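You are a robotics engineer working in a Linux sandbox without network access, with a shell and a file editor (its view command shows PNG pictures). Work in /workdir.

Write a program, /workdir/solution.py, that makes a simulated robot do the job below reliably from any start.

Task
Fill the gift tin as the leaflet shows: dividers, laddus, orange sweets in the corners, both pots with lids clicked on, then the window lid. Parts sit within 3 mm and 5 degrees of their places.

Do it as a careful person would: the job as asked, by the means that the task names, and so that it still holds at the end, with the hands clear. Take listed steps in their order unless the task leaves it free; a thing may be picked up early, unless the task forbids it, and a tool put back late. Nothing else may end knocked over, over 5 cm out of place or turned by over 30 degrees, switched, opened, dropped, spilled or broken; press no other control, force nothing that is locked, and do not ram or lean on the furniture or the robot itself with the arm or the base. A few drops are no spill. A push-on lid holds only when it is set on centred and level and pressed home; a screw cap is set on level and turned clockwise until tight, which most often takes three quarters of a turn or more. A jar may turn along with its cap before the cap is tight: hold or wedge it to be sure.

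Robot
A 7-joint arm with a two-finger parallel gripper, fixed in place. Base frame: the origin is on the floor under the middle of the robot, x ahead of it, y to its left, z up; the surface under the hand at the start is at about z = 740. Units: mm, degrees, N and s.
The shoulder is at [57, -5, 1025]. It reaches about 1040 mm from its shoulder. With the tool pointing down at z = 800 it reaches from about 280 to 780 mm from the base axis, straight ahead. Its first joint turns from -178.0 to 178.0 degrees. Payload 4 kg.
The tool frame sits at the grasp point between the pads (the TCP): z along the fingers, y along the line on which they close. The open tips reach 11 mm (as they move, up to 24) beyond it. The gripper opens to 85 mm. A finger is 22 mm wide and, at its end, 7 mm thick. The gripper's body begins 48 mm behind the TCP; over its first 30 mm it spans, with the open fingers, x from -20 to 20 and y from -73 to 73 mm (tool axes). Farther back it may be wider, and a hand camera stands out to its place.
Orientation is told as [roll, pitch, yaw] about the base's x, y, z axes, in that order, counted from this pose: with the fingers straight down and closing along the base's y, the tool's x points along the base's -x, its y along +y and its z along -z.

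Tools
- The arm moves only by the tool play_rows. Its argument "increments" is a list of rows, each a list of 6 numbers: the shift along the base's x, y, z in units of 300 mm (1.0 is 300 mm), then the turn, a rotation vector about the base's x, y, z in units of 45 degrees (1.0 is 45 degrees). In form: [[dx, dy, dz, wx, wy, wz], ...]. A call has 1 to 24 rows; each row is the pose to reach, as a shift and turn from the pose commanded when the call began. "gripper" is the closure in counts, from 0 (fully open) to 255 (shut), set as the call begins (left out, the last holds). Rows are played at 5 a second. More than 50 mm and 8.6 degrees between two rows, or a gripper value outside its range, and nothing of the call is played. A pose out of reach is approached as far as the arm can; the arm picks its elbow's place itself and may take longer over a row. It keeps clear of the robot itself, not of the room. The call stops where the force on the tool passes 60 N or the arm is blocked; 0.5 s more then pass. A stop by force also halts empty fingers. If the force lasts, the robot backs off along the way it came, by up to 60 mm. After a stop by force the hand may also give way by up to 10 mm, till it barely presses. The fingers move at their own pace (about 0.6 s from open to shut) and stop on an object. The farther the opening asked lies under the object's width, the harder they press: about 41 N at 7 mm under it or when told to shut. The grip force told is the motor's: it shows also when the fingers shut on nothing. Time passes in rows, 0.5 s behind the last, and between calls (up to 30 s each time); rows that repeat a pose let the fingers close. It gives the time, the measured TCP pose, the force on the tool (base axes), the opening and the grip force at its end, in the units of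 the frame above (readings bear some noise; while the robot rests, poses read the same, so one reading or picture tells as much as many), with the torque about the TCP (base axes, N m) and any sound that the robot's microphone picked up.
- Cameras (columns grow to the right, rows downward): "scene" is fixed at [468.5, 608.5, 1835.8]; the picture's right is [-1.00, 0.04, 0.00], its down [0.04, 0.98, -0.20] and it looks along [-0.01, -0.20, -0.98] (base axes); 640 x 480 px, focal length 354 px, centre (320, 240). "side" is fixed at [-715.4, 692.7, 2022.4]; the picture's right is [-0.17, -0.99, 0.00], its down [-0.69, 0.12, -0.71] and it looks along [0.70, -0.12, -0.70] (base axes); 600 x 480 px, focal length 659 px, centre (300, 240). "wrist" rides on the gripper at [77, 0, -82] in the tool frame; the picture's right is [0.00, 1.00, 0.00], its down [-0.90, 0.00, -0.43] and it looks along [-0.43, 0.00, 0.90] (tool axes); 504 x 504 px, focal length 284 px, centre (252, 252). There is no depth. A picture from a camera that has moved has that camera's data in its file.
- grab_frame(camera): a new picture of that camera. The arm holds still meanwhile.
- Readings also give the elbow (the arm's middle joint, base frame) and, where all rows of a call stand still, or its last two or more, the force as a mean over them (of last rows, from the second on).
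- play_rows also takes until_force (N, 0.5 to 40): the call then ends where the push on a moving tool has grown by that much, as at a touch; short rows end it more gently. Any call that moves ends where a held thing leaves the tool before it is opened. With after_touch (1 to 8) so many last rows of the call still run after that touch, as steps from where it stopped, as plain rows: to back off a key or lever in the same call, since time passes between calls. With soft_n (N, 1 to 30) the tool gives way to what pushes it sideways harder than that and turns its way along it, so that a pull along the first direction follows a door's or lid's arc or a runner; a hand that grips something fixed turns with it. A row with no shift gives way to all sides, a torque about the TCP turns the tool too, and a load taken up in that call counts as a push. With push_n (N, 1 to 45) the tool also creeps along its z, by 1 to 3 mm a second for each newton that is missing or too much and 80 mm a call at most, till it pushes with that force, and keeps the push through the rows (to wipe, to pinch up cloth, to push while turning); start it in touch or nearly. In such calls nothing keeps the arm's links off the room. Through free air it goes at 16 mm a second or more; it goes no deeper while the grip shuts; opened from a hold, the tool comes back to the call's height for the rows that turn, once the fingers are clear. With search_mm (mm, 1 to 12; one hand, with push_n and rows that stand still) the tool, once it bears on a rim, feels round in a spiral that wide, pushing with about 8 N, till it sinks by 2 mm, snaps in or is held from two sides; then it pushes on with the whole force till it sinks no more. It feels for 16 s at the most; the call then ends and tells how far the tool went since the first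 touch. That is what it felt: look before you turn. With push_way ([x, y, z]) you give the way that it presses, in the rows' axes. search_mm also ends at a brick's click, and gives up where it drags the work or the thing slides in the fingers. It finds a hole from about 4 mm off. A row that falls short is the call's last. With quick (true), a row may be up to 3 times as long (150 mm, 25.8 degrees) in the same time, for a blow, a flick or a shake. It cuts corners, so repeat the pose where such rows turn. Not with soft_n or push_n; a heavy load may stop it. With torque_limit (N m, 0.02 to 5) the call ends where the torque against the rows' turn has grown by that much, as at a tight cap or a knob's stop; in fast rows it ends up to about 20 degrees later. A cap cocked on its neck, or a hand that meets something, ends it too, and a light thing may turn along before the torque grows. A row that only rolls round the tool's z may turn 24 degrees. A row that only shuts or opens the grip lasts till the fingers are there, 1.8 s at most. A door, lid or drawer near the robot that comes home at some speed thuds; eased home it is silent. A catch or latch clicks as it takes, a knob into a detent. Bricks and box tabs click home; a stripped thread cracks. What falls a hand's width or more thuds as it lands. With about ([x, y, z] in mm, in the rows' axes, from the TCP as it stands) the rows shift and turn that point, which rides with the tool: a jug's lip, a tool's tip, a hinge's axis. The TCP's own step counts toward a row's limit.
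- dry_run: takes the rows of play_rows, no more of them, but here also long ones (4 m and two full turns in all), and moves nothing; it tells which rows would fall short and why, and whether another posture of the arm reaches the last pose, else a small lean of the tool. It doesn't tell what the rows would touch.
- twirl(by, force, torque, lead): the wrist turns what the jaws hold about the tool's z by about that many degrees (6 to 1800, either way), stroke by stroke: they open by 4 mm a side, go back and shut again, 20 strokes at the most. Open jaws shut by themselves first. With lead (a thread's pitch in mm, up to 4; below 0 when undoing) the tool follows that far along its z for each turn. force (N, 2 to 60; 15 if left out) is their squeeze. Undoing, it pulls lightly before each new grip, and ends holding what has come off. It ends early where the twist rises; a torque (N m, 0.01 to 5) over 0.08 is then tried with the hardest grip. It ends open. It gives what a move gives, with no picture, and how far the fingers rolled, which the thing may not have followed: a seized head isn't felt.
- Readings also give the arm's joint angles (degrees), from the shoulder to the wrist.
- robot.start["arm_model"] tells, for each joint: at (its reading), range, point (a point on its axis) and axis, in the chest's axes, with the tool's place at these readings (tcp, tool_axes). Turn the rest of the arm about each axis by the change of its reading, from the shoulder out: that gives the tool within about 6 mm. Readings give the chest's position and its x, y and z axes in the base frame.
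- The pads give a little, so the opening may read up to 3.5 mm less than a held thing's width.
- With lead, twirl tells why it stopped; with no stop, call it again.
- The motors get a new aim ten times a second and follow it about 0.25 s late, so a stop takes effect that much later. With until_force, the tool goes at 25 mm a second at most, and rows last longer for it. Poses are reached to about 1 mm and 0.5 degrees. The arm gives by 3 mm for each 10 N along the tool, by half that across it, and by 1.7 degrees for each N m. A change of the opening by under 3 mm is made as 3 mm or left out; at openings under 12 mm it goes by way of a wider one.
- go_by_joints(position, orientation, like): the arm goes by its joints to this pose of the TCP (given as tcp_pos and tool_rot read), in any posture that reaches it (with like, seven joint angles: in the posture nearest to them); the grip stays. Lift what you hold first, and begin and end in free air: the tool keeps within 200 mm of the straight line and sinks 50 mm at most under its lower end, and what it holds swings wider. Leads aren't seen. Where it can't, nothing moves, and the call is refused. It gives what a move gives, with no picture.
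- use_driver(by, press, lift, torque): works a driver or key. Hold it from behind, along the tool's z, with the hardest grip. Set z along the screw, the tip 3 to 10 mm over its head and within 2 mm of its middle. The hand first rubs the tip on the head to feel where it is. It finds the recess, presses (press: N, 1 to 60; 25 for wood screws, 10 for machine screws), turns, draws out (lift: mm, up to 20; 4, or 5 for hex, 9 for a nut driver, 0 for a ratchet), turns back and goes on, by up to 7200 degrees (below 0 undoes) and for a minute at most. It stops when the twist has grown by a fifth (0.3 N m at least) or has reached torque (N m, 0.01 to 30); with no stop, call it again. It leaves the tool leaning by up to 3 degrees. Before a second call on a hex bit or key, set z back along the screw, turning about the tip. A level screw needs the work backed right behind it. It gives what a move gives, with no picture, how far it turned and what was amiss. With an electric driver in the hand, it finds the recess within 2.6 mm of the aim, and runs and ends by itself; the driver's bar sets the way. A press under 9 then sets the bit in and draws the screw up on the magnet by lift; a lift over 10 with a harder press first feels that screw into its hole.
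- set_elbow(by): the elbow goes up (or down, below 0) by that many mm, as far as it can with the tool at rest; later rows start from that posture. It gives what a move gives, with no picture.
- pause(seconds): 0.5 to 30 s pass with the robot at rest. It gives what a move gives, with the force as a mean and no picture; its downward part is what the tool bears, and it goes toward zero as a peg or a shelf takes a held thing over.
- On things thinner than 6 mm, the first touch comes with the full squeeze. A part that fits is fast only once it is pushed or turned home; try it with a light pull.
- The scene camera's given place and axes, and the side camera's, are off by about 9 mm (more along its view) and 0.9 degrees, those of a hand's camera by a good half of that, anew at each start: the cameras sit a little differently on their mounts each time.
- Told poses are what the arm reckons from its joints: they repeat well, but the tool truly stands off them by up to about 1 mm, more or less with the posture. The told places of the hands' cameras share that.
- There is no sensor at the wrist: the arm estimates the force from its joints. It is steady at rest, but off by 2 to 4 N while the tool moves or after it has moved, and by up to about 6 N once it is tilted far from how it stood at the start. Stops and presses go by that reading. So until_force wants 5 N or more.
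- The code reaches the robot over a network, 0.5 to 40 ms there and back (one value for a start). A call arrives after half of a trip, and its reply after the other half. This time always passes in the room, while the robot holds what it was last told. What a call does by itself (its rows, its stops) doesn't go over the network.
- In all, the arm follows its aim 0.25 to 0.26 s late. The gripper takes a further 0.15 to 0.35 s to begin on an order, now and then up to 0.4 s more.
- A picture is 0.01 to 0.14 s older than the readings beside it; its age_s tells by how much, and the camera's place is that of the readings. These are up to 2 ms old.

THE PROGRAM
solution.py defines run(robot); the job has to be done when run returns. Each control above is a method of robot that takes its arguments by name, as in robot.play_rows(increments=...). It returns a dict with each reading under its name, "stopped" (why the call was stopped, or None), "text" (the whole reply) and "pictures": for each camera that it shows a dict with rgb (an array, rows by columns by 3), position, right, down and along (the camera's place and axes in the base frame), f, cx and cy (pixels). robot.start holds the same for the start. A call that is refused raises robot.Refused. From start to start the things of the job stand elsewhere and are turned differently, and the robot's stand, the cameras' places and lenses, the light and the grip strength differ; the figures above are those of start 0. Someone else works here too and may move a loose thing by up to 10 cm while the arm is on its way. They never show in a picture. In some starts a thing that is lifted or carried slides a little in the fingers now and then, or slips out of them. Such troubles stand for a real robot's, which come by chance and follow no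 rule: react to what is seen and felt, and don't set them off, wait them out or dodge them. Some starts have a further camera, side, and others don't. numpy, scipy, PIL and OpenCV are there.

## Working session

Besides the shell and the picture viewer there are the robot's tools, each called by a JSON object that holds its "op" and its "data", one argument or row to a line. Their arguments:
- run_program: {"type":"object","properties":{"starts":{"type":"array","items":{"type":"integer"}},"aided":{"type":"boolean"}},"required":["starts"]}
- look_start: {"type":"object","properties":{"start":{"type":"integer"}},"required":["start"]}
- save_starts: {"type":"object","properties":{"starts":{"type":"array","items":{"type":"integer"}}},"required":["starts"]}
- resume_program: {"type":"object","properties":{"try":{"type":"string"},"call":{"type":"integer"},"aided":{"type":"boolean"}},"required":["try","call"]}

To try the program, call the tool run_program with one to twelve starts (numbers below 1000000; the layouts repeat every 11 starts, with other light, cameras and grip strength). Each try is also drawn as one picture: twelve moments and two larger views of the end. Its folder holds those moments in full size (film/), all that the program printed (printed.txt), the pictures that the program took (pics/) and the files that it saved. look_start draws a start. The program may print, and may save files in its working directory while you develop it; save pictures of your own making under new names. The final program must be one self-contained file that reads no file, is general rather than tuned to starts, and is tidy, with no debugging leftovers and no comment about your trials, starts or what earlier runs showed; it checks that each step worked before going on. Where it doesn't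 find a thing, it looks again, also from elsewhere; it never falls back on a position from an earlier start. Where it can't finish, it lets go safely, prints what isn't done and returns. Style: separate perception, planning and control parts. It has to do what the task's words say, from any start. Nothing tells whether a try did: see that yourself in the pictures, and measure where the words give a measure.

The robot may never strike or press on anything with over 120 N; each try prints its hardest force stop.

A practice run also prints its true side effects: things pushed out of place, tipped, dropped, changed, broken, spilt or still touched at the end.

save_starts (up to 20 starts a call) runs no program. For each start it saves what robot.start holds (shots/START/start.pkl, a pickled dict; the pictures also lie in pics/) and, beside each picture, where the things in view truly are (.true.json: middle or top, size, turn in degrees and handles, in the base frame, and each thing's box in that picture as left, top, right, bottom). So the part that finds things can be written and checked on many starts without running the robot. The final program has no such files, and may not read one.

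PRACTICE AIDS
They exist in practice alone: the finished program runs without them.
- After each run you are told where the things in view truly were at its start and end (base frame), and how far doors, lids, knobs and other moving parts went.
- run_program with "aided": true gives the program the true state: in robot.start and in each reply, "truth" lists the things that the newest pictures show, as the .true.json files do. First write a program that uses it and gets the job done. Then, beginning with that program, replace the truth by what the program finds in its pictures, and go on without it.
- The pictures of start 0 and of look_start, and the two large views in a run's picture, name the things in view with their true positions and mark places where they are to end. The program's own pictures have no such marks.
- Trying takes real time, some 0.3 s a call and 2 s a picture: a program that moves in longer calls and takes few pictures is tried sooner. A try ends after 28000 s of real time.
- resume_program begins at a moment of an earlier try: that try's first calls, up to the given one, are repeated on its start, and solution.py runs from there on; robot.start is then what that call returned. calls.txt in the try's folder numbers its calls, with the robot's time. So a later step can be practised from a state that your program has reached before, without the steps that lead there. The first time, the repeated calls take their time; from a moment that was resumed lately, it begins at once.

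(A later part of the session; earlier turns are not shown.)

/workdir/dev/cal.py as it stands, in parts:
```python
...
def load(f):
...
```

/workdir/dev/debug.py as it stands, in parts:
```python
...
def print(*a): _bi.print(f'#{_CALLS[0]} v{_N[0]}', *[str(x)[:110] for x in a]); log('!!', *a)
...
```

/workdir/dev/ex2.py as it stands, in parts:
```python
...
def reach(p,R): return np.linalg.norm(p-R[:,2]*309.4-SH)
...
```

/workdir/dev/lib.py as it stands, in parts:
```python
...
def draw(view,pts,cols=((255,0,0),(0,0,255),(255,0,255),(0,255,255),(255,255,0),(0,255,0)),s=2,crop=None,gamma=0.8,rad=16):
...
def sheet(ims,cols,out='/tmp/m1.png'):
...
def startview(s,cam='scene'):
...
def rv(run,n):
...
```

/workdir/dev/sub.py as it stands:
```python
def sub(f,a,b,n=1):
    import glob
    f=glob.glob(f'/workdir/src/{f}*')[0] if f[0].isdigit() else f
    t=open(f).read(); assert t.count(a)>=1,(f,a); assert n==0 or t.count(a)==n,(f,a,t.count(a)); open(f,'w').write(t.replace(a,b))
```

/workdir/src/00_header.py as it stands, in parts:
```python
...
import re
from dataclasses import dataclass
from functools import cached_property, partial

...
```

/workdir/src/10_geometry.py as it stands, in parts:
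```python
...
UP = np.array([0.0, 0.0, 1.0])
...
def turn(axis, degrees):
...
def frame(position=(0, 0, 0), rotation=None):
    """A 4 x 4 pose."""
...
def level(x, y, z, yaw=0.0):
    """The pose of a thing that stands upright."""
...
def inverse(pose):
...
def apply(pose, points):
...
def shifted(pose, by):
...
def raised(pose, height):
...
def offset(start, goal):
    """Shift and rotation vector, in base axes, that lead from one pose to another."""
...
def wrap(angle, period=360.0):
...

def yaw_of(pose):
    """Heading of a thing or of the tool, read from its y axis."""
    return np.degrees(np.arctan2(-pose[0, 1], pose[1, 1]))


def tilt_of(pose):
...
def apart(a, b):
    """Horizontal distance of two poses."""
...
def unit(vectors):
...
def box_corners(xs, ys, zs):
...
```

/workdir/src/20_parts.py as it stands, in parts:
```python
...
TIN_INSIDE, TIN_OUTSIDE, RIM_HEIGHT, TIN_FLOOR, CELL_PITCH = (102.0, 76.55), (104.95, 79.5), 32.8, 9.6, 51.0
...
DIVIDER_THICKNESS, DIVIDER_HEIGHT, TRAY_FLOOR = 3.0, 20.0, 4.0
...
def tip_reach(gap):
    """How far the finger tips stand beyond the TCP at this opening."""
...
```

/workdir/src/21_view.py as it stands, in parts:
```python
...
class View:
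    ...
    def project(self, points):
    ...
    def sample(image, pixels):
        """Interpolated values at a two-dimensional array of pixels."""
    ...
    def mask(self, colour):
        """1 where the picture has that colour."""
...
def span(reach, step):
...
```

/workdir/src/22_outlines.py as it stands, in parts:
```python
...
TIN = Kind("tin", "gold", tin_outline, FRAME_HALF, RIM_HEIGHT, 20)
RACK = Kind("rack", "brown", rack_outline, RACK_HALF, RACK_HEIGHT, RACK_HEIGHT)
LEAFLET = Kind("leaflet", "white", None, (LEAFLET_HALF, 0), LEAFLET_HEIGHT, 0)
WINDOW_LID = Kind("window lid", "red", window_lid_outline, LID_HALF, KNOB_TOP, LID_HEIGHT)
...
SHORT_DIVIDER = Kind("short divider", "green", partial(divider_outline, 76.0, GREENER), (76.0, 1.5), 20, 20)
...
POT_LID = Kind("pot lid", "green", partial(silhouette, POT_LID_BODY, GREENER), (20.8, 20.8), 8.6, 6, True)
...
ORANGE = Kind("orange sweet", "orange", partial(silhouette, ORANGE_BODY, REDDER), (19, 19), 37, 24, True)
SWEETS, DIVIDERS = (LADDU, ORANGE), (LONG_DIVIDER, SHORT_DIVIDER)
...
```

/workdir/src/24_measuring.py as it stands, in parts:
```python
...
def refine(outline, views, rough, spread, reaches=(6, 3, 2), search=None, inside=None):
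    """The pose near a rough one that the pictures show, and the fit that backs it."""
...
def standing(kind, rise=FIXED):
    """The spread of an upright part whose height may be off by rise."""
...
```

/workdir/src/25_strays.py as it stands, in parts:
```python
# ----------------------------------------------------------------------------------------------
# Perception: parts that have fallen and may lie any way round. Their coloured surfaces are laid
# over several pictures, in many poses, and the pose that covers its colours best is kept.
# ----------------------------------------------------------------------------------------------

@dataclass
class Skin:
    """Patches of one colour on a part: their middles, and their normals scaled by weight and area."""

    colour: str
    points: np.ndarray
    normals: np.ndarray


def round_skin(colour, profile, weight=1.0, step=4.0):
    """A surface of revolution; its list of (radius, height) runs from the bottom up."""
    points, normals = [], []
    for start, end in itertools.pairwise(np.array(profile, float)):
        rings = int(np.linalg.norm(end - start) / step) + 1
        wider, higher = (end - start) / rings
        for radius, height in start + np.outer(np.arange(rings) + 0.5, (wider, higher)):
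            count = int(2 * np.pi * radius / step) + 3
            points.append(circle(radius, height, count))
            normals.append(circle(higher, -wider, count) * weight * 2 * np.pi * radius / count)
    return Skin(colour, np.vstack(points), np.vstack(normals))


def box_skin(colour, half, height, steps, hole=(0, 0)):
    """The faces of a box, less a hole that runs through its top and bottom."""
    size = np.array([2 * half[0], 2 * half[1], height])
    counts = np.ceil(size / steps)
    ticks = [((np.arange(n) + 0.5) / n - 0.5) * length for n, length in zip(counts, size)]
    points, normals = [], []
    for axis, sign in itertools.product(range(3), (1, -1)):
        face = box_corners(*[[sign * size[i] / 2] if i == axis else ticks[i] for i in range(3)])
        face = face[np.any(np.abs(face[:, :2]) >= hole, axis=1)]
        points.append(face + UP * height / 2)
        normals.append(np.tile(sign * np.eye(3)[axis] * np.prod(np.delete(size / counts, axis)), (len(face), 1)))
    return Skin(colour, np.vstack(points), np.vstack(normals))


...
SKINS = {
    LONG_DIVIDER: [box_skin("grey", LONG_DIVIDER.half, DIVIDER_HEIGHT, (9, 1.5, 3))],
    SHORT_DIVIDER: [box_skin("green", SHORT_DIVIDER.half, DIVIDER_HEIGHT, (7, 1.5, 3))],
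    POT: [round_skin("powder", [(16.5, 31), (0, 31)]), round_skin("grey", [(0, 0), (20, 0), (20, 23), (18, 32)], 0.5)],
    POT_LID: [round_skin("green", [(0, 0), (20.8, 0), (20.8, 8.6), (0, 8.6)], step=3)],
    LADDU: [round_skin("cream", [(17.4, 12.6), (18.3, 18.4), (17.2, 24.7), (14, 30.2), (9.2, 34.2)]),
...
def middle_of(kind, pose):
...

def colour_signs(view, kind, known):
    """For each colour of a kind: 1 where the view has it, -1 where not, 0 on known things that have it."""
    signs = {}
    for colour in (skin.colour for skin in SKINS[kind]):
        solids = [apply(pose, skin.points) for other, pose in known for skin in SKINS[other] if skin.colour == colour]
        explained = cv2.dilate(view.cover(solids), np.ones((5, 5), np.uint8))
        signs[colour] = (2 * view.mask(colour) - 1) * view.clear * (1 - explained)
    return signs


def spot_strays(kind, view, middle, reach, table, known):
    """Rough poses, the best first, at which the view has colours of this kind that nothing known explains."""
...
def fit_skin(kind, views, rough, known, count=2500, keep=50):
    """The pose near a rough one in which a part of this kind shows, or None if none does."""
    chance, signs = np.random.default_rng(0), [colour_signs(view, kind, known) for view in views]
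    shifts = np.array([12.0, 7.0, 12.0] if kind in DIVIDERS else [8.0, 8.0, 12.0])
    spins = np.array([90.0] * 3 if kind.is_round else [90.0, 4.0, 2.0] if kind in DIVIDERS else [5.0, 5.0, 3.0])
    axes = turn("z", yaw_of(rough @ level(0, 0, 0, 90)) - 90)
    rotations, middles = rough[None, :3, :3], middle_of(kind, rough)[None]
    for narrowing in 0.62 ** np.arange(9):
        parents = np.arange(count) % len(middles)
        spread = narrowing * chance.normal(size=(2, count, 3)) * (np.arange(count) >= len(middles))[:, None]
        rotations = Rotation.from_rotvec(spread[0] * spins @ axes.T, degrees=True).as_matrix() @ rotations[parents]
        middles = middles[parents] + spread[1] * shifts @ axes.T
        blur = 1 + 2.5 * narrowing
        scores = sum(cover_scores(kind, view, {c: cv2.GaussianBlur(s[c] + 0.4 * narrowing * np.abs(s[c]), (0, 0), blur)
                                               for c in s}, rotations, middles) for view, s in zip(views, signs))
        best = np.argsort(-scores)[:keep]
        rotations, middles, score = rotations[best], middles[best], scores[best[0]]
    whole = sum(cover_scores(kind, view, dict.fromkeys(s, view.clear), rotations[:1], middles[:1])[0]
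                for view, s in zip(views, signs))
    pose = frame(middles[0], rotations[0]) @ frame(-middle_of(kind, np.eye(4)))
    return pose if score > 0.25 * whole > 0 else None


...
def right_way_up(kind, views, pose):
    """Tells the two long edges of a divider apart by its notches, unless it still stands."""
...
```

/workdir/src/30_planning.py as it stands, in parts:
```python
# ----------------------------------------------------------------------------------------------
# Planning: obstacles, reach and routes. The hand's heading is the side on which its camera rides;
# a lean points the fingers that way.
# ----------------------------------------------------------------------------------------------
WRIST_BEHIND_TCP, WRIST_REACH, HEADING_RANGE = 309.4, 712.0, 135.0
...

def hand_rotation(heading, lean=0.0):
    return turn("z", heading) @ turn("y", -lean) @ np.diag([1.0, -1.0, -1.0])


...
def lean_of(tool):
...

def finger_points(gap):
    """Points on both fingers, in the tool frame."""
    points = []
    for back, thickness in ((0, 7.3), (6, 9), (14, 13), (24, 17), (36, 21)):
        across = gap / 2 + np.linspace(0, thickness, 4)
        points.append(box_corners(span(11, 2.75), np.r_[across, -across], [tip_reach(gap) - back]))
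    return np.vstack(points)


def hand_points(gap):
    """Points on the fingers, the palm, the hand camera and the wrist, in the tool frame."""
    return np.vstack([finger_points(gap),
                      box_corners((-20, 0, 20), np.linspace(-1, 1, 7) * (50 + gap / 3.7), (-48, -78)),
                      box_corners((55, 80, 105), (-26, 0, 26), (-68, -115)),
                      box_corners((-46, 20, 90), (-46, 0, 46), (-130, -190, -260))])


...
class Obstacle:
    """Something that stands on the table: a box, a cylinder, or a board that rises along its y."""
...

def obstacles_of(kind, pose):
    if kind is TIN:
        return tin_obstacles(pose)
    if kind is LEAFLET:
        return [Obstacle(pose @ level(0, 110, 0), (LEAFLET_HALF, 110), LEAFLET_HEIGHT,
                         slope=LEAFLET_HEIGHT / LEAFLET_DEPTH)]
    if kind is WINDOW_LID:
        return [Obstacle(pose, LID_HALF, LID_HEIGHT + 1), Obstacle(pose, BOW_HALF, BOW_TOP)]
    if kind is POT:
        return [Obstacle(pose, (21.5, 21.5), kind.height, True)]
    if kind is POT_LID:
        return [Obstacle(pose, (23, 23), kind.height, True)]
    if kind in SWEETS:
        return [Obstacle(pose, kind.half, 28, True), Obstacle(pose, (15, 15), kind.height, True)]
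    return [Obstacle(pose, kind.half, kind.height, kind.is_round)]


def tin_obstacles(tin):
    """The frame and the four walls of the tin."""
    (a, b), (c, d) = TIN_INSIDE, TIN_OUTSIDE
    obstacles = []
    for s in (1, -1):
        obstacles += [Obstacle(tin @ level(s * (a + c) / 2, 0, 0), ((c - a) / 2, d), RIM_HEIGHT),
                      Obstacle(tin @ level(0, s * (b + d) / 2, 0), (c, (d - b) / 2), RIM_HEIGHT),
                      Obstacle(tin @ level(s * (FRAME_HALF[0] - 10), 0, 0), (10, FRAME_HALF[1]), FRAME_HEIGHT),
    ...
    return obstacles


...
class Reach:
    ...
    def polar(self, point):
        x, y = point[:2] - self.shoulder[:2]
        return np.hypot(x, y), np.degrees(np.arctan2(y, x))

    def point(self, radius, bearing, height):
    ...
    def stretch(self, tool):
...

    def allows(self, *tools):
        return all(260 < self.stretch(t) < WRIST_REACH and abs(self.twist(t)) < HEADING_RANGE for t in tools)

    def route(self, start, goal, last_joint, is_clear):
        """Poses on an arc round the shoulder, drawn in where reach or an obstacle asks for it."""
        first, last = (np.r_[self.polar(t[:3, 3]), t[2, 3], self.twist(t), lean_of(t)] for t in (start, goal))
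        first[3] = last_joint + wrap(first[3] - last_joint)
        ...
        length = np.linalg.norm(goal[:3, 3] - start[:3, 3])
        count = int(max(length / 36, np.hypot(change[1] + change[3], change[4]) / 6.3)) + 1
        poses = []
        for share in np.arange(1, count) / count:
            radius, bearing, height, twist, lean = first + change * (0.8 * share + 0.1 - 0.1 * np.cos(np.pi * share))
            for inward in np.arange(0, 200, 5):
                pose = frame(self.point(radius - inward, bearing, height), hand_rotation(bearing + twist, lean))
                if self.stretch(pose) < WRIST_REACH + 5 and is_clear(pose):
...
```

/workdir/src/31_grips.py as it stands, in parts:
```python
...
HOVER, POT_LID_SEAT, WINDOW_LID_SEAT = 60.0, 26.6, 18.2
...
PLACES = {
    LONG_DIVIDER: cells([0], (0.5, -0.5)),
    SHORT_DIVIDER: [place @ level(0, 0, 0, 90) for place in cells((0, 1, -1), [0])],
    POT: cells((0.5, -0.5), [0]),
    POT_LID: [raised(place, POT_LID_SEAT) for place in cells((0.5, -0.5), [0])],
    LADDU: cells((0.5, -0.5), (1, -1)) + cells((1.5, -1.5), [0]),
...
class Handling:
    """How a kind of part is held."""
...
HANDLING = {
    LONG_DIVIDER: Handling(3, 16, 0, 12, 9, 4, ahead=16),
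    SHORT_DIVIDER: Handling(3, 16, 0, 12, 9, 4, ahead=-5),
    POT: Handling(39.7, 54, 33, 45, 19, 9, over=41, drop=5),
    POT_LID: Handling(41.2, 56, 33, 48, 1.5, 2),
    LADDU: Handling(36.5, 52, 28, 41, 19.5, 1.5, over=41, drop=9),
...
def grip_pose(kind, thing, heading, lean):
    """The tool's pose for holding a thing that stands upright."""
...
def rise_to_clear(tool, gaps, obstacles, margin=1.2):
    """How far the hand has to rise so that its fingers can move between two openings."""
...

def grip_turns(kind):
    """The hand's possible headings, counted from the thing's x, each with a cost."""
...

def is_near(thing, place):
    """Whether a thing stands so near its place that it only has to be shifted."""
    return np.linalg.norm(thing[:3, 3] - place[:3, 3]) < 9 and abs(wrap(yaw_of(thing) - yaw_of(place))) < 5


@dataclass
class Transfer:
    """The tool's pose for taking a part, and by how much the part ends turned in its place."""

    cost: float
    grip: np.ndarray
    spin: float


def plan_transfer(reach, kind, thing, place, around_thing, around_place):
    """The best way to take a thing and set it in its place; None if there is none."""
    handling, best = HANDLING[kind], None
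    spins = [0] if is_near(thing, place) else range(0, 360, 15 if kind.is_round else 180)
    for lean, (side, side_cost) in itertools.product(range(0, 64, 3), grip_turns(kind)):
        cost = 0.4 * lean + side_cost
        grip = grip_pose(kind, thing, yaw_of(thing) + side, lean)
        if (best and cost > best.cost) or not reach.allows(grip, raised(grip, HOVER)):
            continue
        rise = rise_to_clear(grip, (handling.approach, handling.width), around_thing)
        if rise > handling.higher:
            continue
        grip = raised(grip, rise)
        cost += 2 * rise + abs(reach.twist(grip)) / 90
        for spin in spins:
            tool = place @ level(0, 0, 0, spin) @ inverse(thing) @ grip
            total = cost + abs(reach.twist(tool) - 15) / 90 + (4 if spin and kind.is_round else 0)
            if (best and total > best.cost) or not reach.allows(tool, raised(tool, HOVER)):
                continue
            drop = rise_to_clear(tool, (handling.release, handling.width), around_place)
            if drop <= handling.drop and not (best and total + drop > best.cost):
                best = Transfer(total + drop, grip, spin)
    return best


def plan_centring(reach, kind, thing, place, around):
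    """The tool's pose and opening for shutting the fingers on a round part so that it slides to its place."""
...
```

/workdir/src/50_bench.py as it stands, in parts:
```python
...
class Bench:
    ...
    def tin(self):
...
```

{"op": "resume_program", "data": {
  "try": "013_start24",
  "call": 448,
  "aided": true
}}

```text
start 24: the program ran to its end; ended at 835 s after 12 calls; force stops 0; side effects: none; picture: runs/015_start24/film.png
truly, at the start (base frame, mm): long divider middle [575.0, -389.0, 762.0], turned -1.0 degrees; long divider middle [575.0, -416.0, 762.0], turned -1.0 degrees; short divider middle [574.0, -443.0, 762.0], turned -1.0 degrees; short divider middle [574.0, -470.0, 762.0], turned -1.0 degrees; short divider middle [573.0, -497.0, 762.0], turned -1.0 degrees; rava laddu middle [590.0, 222.0, 762.0], turned -102.0 degrees; rava laddu middle [576.0, 157.0, 762.0], turned -102.0 degrees; rava laddu middle [562.0, 91.0, 762.0], turned -102.0 degrees; rava laddu middle [548.0, 26.0, 762.0], turned -102.0 degrees; rava laddu middle [656.0, 208.0, 762.0], turned -102.0 degrees; rava laddu middle [642.0, 143.0, 762.0], turned -102.0 degrees; kesari sweet middle [628.0, 77.0, 762.0], turned -102.0 degrees; kesari sweet middle [614.0, 12.0, 762.0], turned -102.0 degrees; kesari sweet middle [723.0, 194.0, 762.0], turned -102.0 degrees; kesari sweet middle [709.0, 129.0, 762.0], turned -102.0 degrees; nut powder pot middle [695.0, 63.0, 760.0], turned -102.0 degrees
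truly, at the end (base frame, mm): long divider middle [662.0, -201.0, 760.0], turned -90.0 degrees; long divider middle [610.0, -201.0, 760.0], turned -90.0 degrees; short divider middle [636.0, -252.0, 760.0], turned 0.0 degrees; short divider middle [636.0, -151.0, 760.0], turned 0.0 degrees; short divider middle [636.0, -201.0, 760.0], turned 0.0 degrees; rava laddu middle [584.0, -227.0, 768.0], turned -90.0 degrees; rava laddu middle [687.0, -227.0, 768.0], turned -90.0 degrees; rava laddu middle [637.0, -130.0, 768.0], turned -84.0 degrees; rava laddu middle [635.0, -278.0, 768.0], turned -83.0 degrees; rava laddu middle [585.0, -176.0, 768.0], turned -91.0 degrees; rava laddu middle [687.0, -175.0, 768.0], turned -87.0 degrees; kesari sweet middle [610.0, -128.0, 795.0], turned -93.0 degrees; kesari sweet middle [614.0, 12.0, 762.0], turned -102.0 degrees; kesari sweet middle [582.0, -124.0, 768.0], turned -93.0 degrees; kesari sweet middle [687.0, -124.0, 768.0], turned -90.0 degrees; nut powder pot middle [636.0, -175.0, 766.0], turned -98.0 degrees
```

{"op": "resume_program", "data": {
  "try": "013_start24",
  "call": 468,
  "aided": true
}}

```text
start 24: the program ran to its end; ended at 865 s after 12 calls; force stops 0; side effects: none; picture: runs/016_start24/film.png
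truly, at the start (base frame, mm): long divider middle [575.0, -389.0, 762.0], turned -1.0 degrees; long divider middle [575.0, -416.0, 762.0], turned -1.0 degrees; short divider middle [574.0, -443.0, 762.0], turned -1.0 degrees; short divider middle [574.0, -470.0, 762.0], turned -1.0 degrees; short divider middle [573.0, -497.0, 762.0], turned -1.0 degrees; rava laddu middle [590.0, 222.0, 762.0], turned -102.0 degrees; rava laddu middle [576.0, 157.0, 762.0], turned -102.0 degrees; rava laddu middle [562.0, 91.0, 762.0], turned -102.0 degrees; rava laddu middle [548.0, 26.0, 762.0], turned -102.0 degrees; rava laddu middle [656.0, 208.0, 762.0], turned -102.0 degrees; rava laddu middle [642.0, 143.0, 762.0], turned -102.0 degrees; kesari sweet middle [628.0, 77.0, 762.0], turned -102.0 degrees; kesari sweet middle [614.0, 12.0, 762.0], turned -102.0 degrees; kesari sweet middle [723.0, 194.0, 762.0], turned -102.0 degrees; kesari sweet middle [709.0, 129.0, 762.0], turned -102.0 degrees; nut powder pot middle [695.0, 63.0, 760.0], turned -102.0 degrees
truly, at the end (base frame, mm): long divider middle [662.0, -201.0, 760.0], turned -90.0 degrees; long divider middle [610.0, -201.0, 760.0], turned -90.0 degrees; short divider middle [636.0, -252.0, 760.0], turned 0.0 degrees; short divider middle [636.0, -151.0, 760.0], turned 0.0 degrees; short divider middle [636.0, -201.0, 760.0], turned 0.0 degrees; rava laddu middle [585.0, -227.0, 768.0], turned -90.0 degrees; rava laddu middle [687.0, -227.0, 768.0], turned -90.0 degrees; rava laddu middle [637.0, -130.0, 768.0], turned -84.0 degrees; rava laddu middle [635.0, -278.0, 768.0], turned -83.0 degrees; rava laddu middle [585.0, -176.0, 768.0], turned -91.0 degrees; rava laddu middle [687.0, -175.0, 768.0],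 turned -87.0 degrees; kesari sweet middle [579.0, -276.0, 769.0], turned -96.0 degrees; kesari sweet middle [614.0, 12.0, 762.0], turned -102.0 degrees; kesari sweet middle [582.0, -123.0, 768.0], turned -91.0 degrees; kesari sweet middle [687.0, -124.0, 768.0], turned -90.0 degrees; nut powder pot middle [636.0, -175.0, 766.0], turned -98.0 degrees
```

```bash
cd /workdir && cat > dev/s1.py <<'E'
exec(open('/workdir/dev/cases.py').read())
import time
KN={k.name:k for k in (TIN,RACK,LEAFLET,*PLACES)}
def known_of(path):
    st=pickle.load(open('/workdir/runs/'+path,'rb')); return [(KN[p[0]],p[1]) for p in st['parts']],st
ims=[]
for run,path,kind,at in (('014_start22','013_start22/state_90.pk',SHORT_DIVIDER,(702,213)),('015_start24','013_start24/state_448.pk',ORANGE,(608,-127)),('016_start24','013_start24/state_468.pk',ORANGE,(579,-276))):
    known,st=known_of(path); V=[rv('runs/'+run,n) for n in range(1,5)]
    print(run,[(k.name,p[:3,3].round()) for k,p in known if k is kind])
    t=time.time(); R=spot_strays(kind,V[0],np.array(at),180,st['table'],known); print([ (r[:3,3].round(),round(yaw_of(r))) for r in R],time.time()-t)
    tr=min([t for t in V[1].truth if 'centre' in t],key=lambda t:np.hypot(*(np.array(t['centre'][:2])-at))); print(tr)
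    for r in R[:1]:
        t=time.time(); p=fit_skin(kind,V[1:],r,known); print(time.time()-t)
        if p is None: print('none'); continue
        if kind in DIVIDERS: p=right_way_up(kind,V[1:],p)
        print(middle_of(kind,p),tilt_of(p),p[:3,:3].round(2).tolist())
        for v in V:
            pts=[]
            for s in SKINS[kind]:
                P=apply(p,s.points); n=s.normals@p[:3,:3].T; pts.append(v.project(P[((v.camera[:3,3]-P)*n).sum(1)>0]))
            ims.append(draw(v,pts,cols=((255,0,255),(0,255,255)),s=1.6,rad=10,crop=(v.project(middle_of(kind,p)),240,200)))
sheet(ims,4)
E
python dev/s1.py
```

```text
014_start22 [('short divider', array([687., 236., 752.])), ('short divider', array([673., 259., 752.]))]
[(array([699., 225., 740.]), 32), (array([603., 150., 740.]), 40)] 0.07941436767578125
{'name': 'short divider', 'centre': [697.0, 221.0, 760.0], 'size': [152.0, 3.0, 20.0], 'yaw': 33.0, 'tilt': 90, 'foot_top_z': [759.0, 762.0]}
1.3010022640228271
[697.49 221.11 760.25] 83.99874815172443 [[0.84, -0.06, -0.54], [0.55, 0.09, 0.83], [-0.0, -0.99, 0.1]]
015_start24 [('orange sweet', array([ 585., -124.,  750.])), ('orange sweet', array([ 687., -124.,  750.])), ('orange sweet', array([615.,  11., 745.]))]
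[(array([ 616., -130.,  741.]), 0), (array([652., -86., 741.]), 0), (array([594., -19., 741.]), 0), (array([716.,  42., 741.]), 0)] 0.020238876342773438
{'name': 'kesari sweet', 'centre': [610.0, -128.0, 795.0], 'size': [38.0, 38.0, 37.0], 'yaw': -93.0, 'tilt': 39, 'foot_top_z': [765.0, 824.0]}
1.0567586421966553
[ 609.93 -127.98  794.55] 48.08288073236544 [[0.37, 0.62, -0.69], [-0.66, 0.7, 0.27], [0.65, 0.36, 0.67]]
016_start24 [('orange sweet', array([ 585., -124.,  750.])), ('orange sweet', array([ 687., -124.,  750.])), ('orange sweet', array([615.,  11., 745.]))]
[(array([ 572., -273.,  741.]), 0), (array([ 602., -399.,  741.]), 0), (array([ 596., -279.,  741.]), 0), (array([ 573., -225.,  741.]), 0)] 0.018697261810302734
{'name': 'kesari sweet', 'centre': [579.0, -276.0, 769.0], 'size': [38.0, 38.0, 37.0], 'yaw': -96.0, 'tilt': 76, 'foot_top_z': [743.0, 795.0]}
1.2265806198120117
[ 578.75 -276.07  771.57] 79.46823959830967 [[0.14, 0.2, -0.97], [-0.26, 0.95, 0.15], [0.96, 0.23, 0.18]]
```

View /tmp/m1.png

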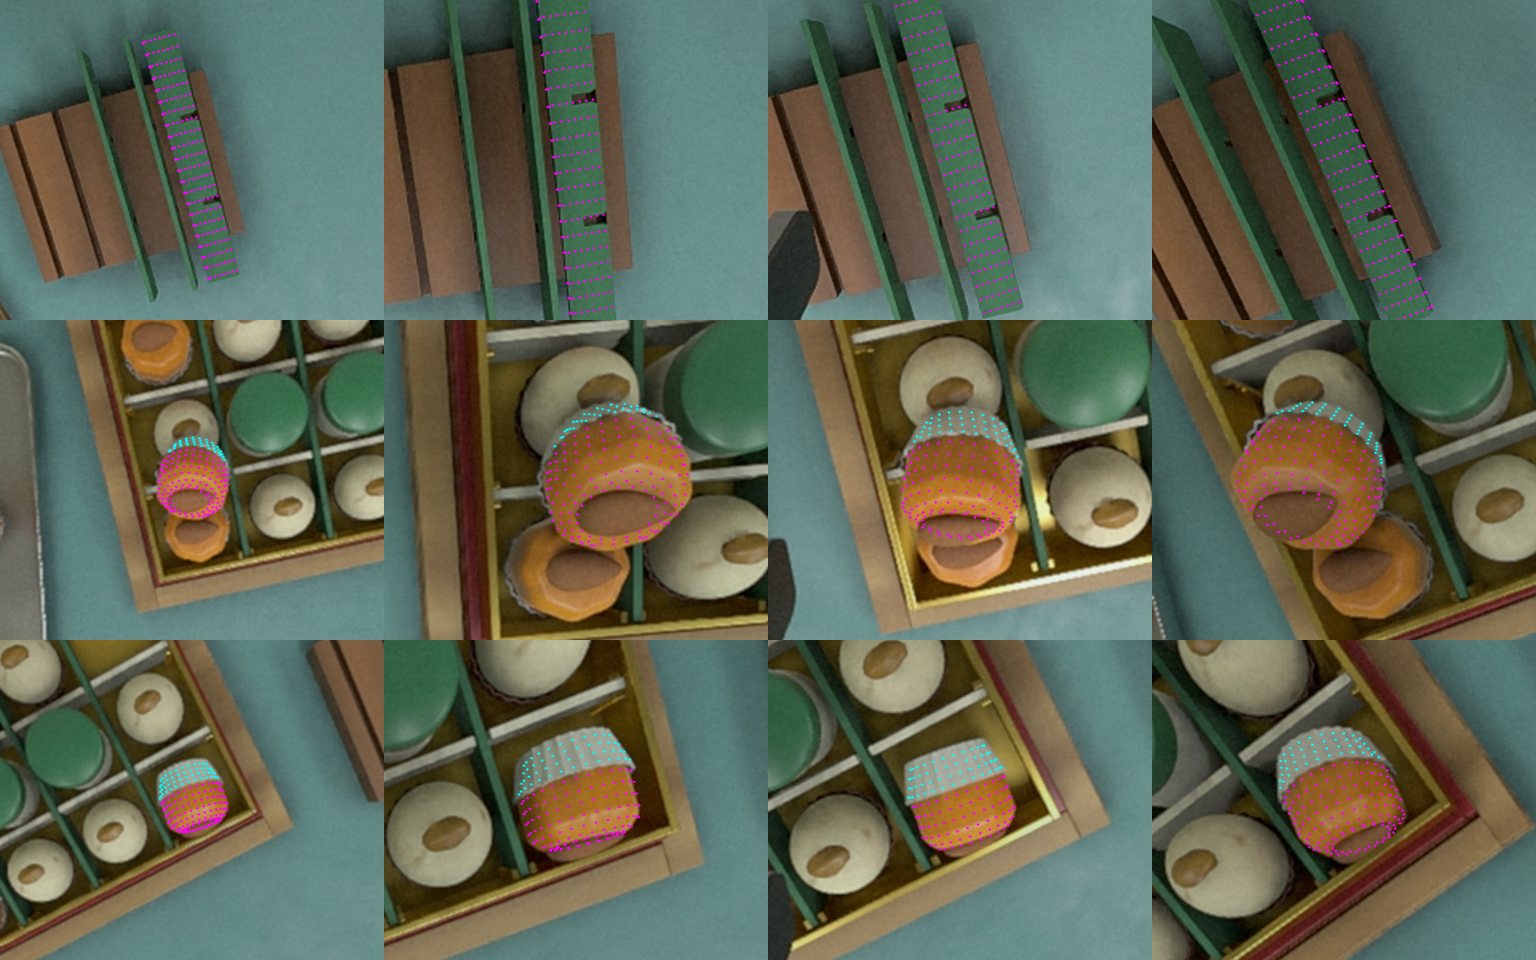

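```bash
cd /workdir && cat > dev/s2.py <<'E'
exec(open('/workdir/dev/cases.py').read())
ims=[]
for s in range(11):
    v=startview(s); xs=np.arange(1200,0,-4.); ys=np.arange(900,-900,-4.)
    X,Y=np.meshgrid(xs,ys,indexing='ij'); px=v.project(np.dstack([X,Y,np.full_like(X,740)]))
    im=np.uint8(np.clip(v.sample(v.rgb,px),0,255)); m=v.sample(v.mask('table'),px)>.5
    m=cv2.morphologyEx(np.uint8(m),cv2.MORPH_CLOSE,np.ones((2,2),np.uint8))
    d=cv2.distanceTransform(m,cv2.DIST_L2,5)*4
    r=np.hypot(X-57,Y+5)
    im[(d>60)]=im[d>60]*0.7+np.array([0,0,70]); im[d>150]=(255,255,0); im[(abs(r-400)<2)|(abs(r-800)<2)]=(255,0,0)
    ims.append(im)
sheet(ims,3)
E
python dev/s2.py
```

```text
(no output)
```

View /tmp/m1.png

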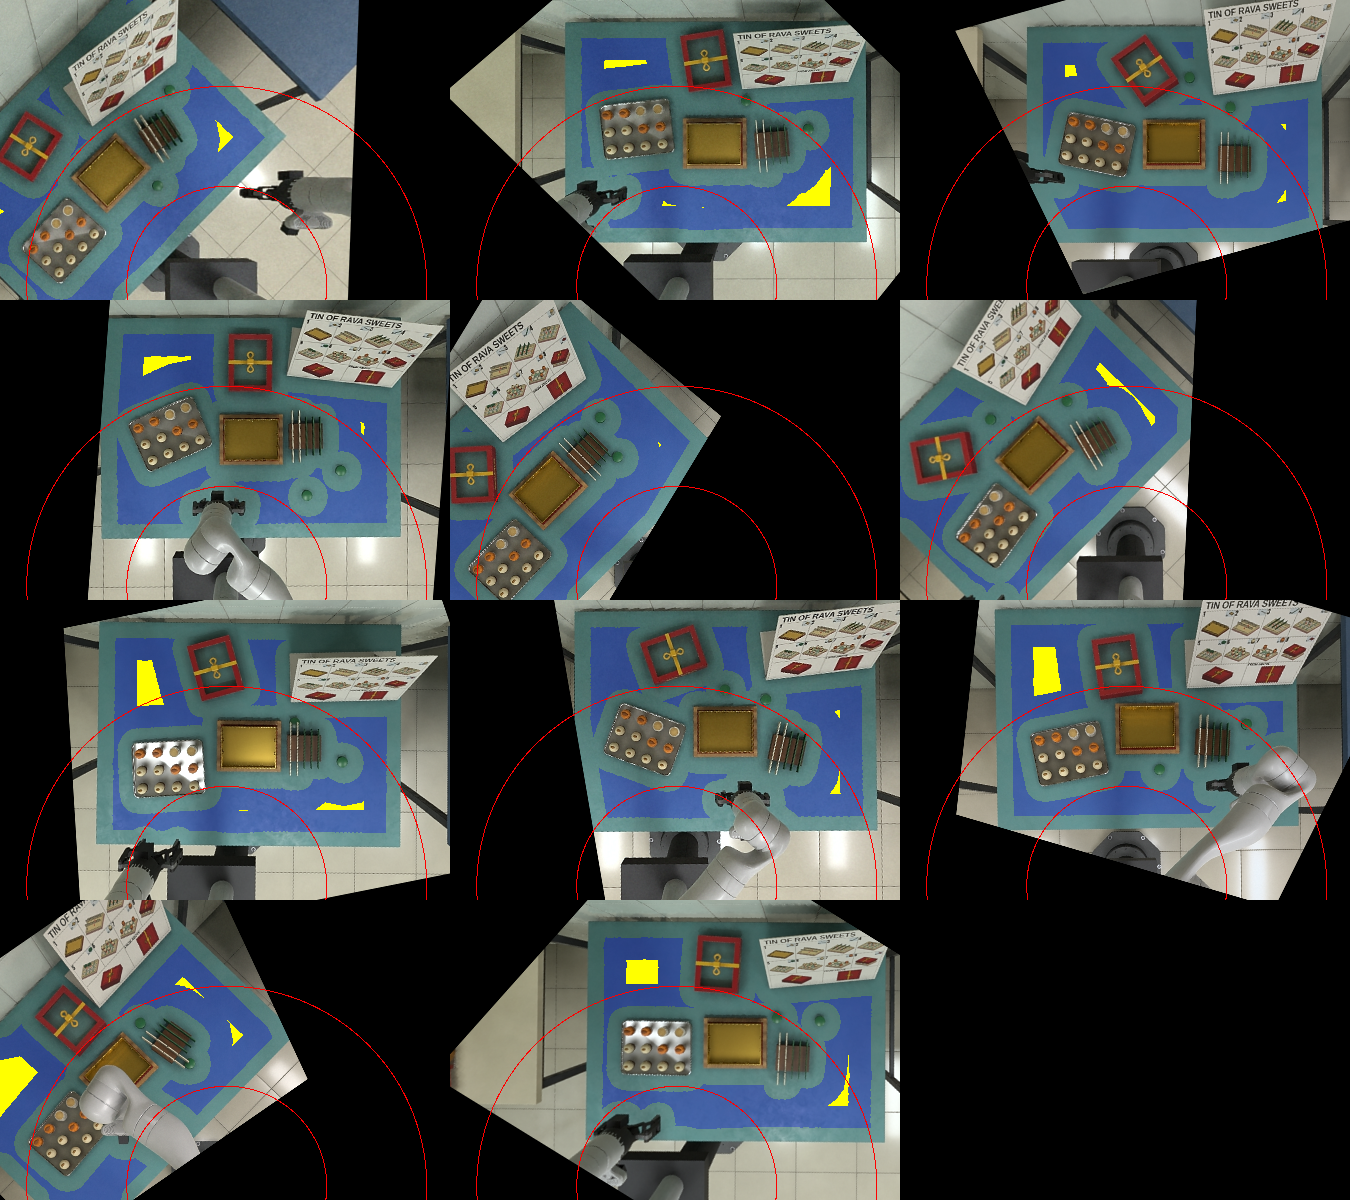

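```bash
cd /workdir && cp -r src /tmp/src_before_rescue && python - <<'E'
exec(open('dev/sub.py').read())
sub('00','from dataclasses import dataclass','from dataclasses import dataclass, replace')
# ---- planning basics
sub('30','''# Planning: obstacles, reach and routes. The hand's heading is the side on which its camera rides;
# a lean points the fingers that way.''','''# Planning: obstacles, reach and routes. The hand's heading is the side on which its camera rides;
# a lean points the fingers that way, a roll points them sideways.''')
sub('30','''def hand_rotation(heading, lean=0.0):
    return turn("z", heading) @ turn("y", -lean) @ np.diag([1.0, -1.0, -1.0])
''','''def hand_rotation(heading, lean=0.0, roll=0.0):
    return turn("z", heading) @ turn("x", roll) @ turn("y", -lean) @ np.diag([1.0, -1.0, -1.0])
''')
sub('30','''def finger_points(gap):''','''def roll_of(tool):
    return -np.degrees(np.arcsin(tool[2, 1]))


def backed(tool, distance):
    """The pose drawn back along the pads, as steeply as may be."""
    return shifted(tool, distance * unit(UP - tool[2, 1] * tool[:3, 1]))


@cache
def finger_points(gap):''')
sub('30','def hand_points(gap):','@cache\ndef hand_points(gap):')
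sub('00','from functools import cached_property, partial','from functools import cache, cached_property, partial')
sub('30','''def obstacles_of(kind, pose):
    if kind is TIN:''','''def obstacles_of(kind, pose):
    if tilt_of(pose) > 5:
        ground = level(*middle_of(kind, pose)[:2], 0, bearing_of(pose[:3, 0]))
        points = apply(inverse(ground) @ pose, hull_of(kind))
        return [Obstacle(ground, np.abs(points[:, :2]).max(0) + 2, points[:, 2].max() + 2)]
    if kind is TIN:''')
sub('30','''    """The frame and the four walls of the tin."""
    (a, b), (c, d) = TIN_INSIDE, TIN_OUTSIDE
    obstacles = []''','''    """The floor and the four walls of the tin, and the frame round it."""
    (a, b), (c, d) = TIN_INSIDE, TIN_OUTSIDE
    obstacles = [Obstacle(tin, TIN_INSIDE, TIN_FLOOR)]''')
sub('30','''    def allows(self, *tools):
        return all(260 < self.stretch(t) < WRIST_REACH and abs(self.twist(t)) < HEADING_RANGE for t in tools)
''','''    def allows(self, *tools, most_twist=HEADING_RANGE):
        return all(260 < self.stretch(t) < WRIST_REACH and abs(self.twist(t)) < most_twist for t in tools)
''')
sub('30','''(np.r_[self.polar(t[:3, 3]), t[2, 3], self.twist(t), lean_of(t)] for t in (start, goal))''','''(np.r_[self.polar(t[:3, 3]), t[2, 3], self.twist(t), lean_of(t), roll_of(t)]
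                       for t in (start, goal))''')
sub('30','''np.hypot(change[1] + change[3], change[4]) / 6.3''','''np.linalg.norm([change[1] + change[3], *change[4:]]) / 6.3''')
sub('30','''            radius, bearing, height, twist, lean = first''','''            radius, bearing, height, twist, *tilt = first''')
sub('30','hand_rotation(bearing + twist, lean))','hand_rotation(bearing + twist, *tilt))')
sub('10','''def yaw_of(pose):''','''def bearing_of(vector):
    return np.degrees(np.arctan2(vector[1], vector[0]))


def yaw_of(pose):''')
sub('10','''    return np.degrees(np.arctan2(-pose[0, 1], pose[1, 1]))''','''    return wrap(bearing_of(pose[:3, 1]) - 90)''')
sub('30','''        x, y = point[:2] - self.shoulder[:2]
        return np.hypot(x, y), np.degrees(np.arctan2(y, x))''','''        way = point[:2] - self.shoulder[:2]
        return np.linalg.norm(way), bearing_of(way)''')
# ---- strays
sub('25','''def colour_signs(view''','''def hull_of(kind):
    return np.vstack([skin.points for skin in SKINS[kind]])


def colour_signs(view''')
sub('25','''    axes = turn("z", yaw_of(rough @ level(0, 0, 0, 90)) - 90)''','''    axes = turn("z", bearing_of(rough[:3, 0]))''')
t=open('src/25_strays.py').read()
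t=t.rstrip('\n')+'''


def measure_stray(kind, views, rough, known):
    """The pose of a part near a rough one and whether it lies tumbled; None if it doesn't show."""
    pose = fit_skin(kind, views, rough, known)
    if pose is None:
        return None
    if kind in DIVIDERS + (POT_LID,):
        pose = right_way_up(kind, views, pose)
    if tilt_of(pose) < 16:
        upright = level(*middle_of(kind, pose) - middle_of(kind, np.eye(4)), bearing_of(pose[:3, 0]))
        upright, fit = refine(kind.outline, views, upright, standing(kind, 3), (7, 3, 2))
        if fit.share > 0.55:
            return level(*upright[:3, 3], yaw_of(upright)), False
    return pose, True
'''
open('src/25_strays.py','w').write(t)
# ---- grips
t=open('src/31_grips.py').read()
a=t.index('def grip_turns(kind):'); b=t.index('def plan_centring(')
t=t[:a]+'''def is_near(thing, place):
    """Whether a thing stands so near its place that it only has to be shifted."""
    return np.linalg.norm(thing[:3, 3] - place[:3, 3]) < 9 and abs(wrap(yaw_of(thing) - yaw_of(place))) < 5


@dataclass
class Grip:
    """A way to take a part."""

    cost: float
    tool: np.ndarray
    thing: np.ndarray   # the part's pose once the fingers have shut on it
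    handling: Handling
    rise: float = 0.0   # how much higher the fingers have to stay
    spin: float = 0.0   # by how much the part is to end turned in its place

    def tool_at(self, place):
        """The tool's pose that brings the held part to a place."""
        return place @ inverse(self.thing) @ raised(self.tool, self.rise)


def standing_grips(kind, thing):
    """Grips from above, along the thing's own axis."""
    if kind is WINDOW_LID:
        turns = [(side + skew, abs(skew)) for side in range(0, 360, 90) for skew in range(-24, 25, 4)]
    else:
        turns = [(side, 0) for side in range(0, 360, 15 if kind.is_round else 180)]
    return [Grip(0.4 * lean + cost, thing @ grip_pose(kind, np.eye(4), side, lean), thing, HANDLING[kind])
            for lean in range(0, 64, 3) for side, cost in turns]


def with_room(reach, grip, around, most_twist=HEADING_RANGE):
    """The grip with the rise that its fingers need; None if it is out of reach or there is no room."""
    if not reach.allows(grip.tool, backed(grip.tool, HOVER), most_twist=most_twist):
        return None
    rise = rise_to_clear(grip.tool, (grip.handling.approach, grip.handling.width), around)
    if rise > grip.handling.higher or rise * abs(grip.tool[2, 1]) > 1.5:
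        return None
    return replace(grip, cost=grip.cost + 2 * rise + abs(reach.twist(grip.tool)) / 90, rise=rise)


def plan_transfer(reach, kind, grips, place, around_thing, around_place):
    """The best of these grips for setting a part in its place; None if none will do."""
    handling, best = HANDLING[kind], None
    for grip in sorted(grips, key=lambda grip: grip.cost):
        if best and grip.cost > best.cost:
            break
        grip = with_room(reach, grip, around_thing)
        if grip is None:
            continue
        for spin in [0] if is_near(grip.thing, place) else range(0, 360, 15 if kind.is_round else 180):
            tool = grip.tool_at(place @ level(0, 0, 0, spin))
            cost = grip.cost + abs(reach.twist(tool) - 15) / 90 + (4 if spin and kind.is_round else 0)
            if (best and cost > best.cost) or not reach.allows(tool, raised(tool, HOVER)):
                continue
            drop = rise_to_clear(tool, (handling.release, handling.width), around_place)
            if drop <= handling.drop and not (best and cost + drop > best.cost):
                best = replace(grip, cost=cost + drop, spin=spin)
    return best


'''+t[b:]
open('src/31_grips.py','w').write(t)
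open('src/32_rescue.py','w').write('''# ----------------------------------------------------------------------------------------------
# Planning: getting hold of a tumbled part. A round one or the window lid is stood on the bare
# table. A flat divider is laid across a corner of the tin, where its faces can be taken.
# ----------------------------------------------------------------------------------------------

LEAN_RANGE, RESCUE_TWIST = (-10, 70), 165
BY_EDGES = Handling(DIVIDER_HEIGHT, 32, 12, 28, -2, 5)


def righting_lean(rotation, thing):
    """The lean at which a hand that took the thing with this rotation holds it most upright."""
    x, _, z = rotation.T @ thing[:3, 2]
    return float(np.clip(np.degrees(np.arctan2(x, -z)), *LEAN_RANGE))


def round_grips(kind, thing):
    """Grips across a round part's axis. Those with a tight opening need it drawn between the fingers first."""
    wide = replace(HANDLING[kind], higher=11)
    tight = replace(wide, approach=wide.width + 3.5)
    shifts = [np.array([x, y, 0]) for x in span(6, 3) for y in span(6, 1.5) if np.hypot(x, y) < 7]
    grips = []
    for heading, lean in itertools.product(range(0, 360, 10), range(-24, 61, 12)):
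        rotation = hand_rotation(heading, lean)
        if abs(rotation[:, 1] @ thing[:3, 2]) > 0.3:
            continue
        left = tilt_of(hand_rotation(0, righting_lean(rotation, thing)) @ rotation.T @ thing[:3, :3])
        cost = 0.3 * left + max(left - 18, 0) + 0.1 * abs(lean)
        tool = frame(middle_of(kind, thing) + rotation[:, 2] * (5 - tip_reach(wide.width)), rotation)
        grips.append(Grip(cost, tool, thing, wide))
        for shift in shifts:
            ahead, aside = (turn("z", heading) * shift).T[:2]
            grips.append(Grip(cost + 3 + 0.5 * np.linalg.norm(shift), shifted(tool, ahead + aside),
                              shifted(thing, aside), tight))
    return grips


def face_grips(kind, thing):
    """Grips on a divider's faces; askew ones turn it about its foot as the fingers shut."""
    grips = []
    for skew, along, side, lean in itertools.product(span(30, 10), span(kind.half[0] - 16, 5), (0, 180), (0, 12, 24)):
        turned = thing @ frame(rotation=turn("x", skew))
        tool = turned @ grip_pose(kind, level(along, 0, 0), side, lean)
        if abs(roll_of(tool)) < 65 and tool[2, 2] < 0:
            handling = replace(HANDLING[kind], approach=20 + 0.4 * abs(skew))
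            cost = 0.3 * abs(skew) + 0.2 * abs(roll_of(tool)) + 0.05 * abs(along) + 0.4 * lean
            grips.append(Grip(cost, tool, turned, handling))
    return grips


def edge_grips(kind, thing):
    """Grips on the long edges of a divider that lies flat."""
    length, across = thing[:3, 0], thing[:3, 2]
    if abs(across[2]) < 0.2:
        across = unit(np.cross(UP, length)) * np.sign(np.cross(UP, length) @ across)
    rotation = np.c_[length, np.cross(across, length), across]
    thing = frame(middle_of(kind, thing) - across * DIVIDER_HEIGHT / 2, rotation)
    face = thing @ frame(UP * DIVIDER_HEIGHT / 2, turn("x", -90 * np.sign(thing[2, 1])))
    grips = []
    for along, side, lean in itertools.product(span(kind.half[0] - 6, 5), (0, 180), range(0, 37, 6)):
        hand = hand_rotation(side, lean)
        tips = np.array([along, 0, BY_EDGES.tips - DIVIDER_THICKNESS / 2 + 11 * np.sin(np.radians(lean))])
        tool = face @ frame(tips - hand[:, 2] * tip_reach(BY_EDGES.width), hand)
        grips.append(Grip(0.1 * abs(along) + 0.4 * lean, tool, thing, BY_EDGES))
    return grips


def shunning(grips, tried):
    """The grips, with those dearer that are like one that has been tried."""
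    return [replace(grip, cost=grip.cost + 12 * sum(np.abs(offset(grip.tool, tool)).max() < 12 for tool in tried))
            for grip in grips]


def plan_lift(reach, grips, around):
    """The best of these grips; None if none will do."""
    best = None
    for grip in sorted(grips, key=lambda grip: grip.cost):
        if best and grip.cost > best.cost:
            break
        grip = with_room(reach, grip, around, RESCUE_TWIST)
        if grip and not (best and grip.cost > best.cost):
            best = grip
    return best


def corner_rests(kind, tin, face_up):
    """Poses of a divider that lies across a corner of the tin, with its top toward the corner."""
    for corner in box_corners((1, -1), (1, -1), [0]):
        outward, normal = unit(corner), UP * face_up
        foot = corner * (*TIN_OUTSIDE, 0) - 46 * outward + UP * (RIM_HEIGHT + DIVIDER_THICKNESS / 2)
        for side in (1, -1):
            yield tin @ frame(foot, np.c_[np.cross(normal, outward), normal, outward]) @ level(side * 15, 0, 0)


def table_rests(reach, kind, grip, table):
    """Poses on the table in which the held part stands as upright as may be, the handiest first."""
    lean, rests = righting_lean(grip.tool[:3, :3], grip.thing), []
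    for radius, bearing, twist in itertools.product(range(340, 900, 30), span(100, 4), span(90, 30)):
        rotation = hand_rotation(bearing + twist, lean) @ grip.tool[:3, :3].T @ grip.thing[:3, :3]
        rest = frame(reach.point(radius, bearing, table), rotation)
        rest = raised(rest, table - apply(rest, hull_of(kind))[:, 2].min())
        tool = grip.tool_at(rest)
        if reach.allows(tool, raised(tool, HOVER)):
            rests.append((apart(rest, grip.thing) + 3 * abs(reach.stretch(tool) - 560) + abs(twist) * (1 + lean / 5), rest))
    return [rest for _, rest in sorted(rests, key=lambda entry: entry[0])]
''')
E
```

```text
(no output)
```

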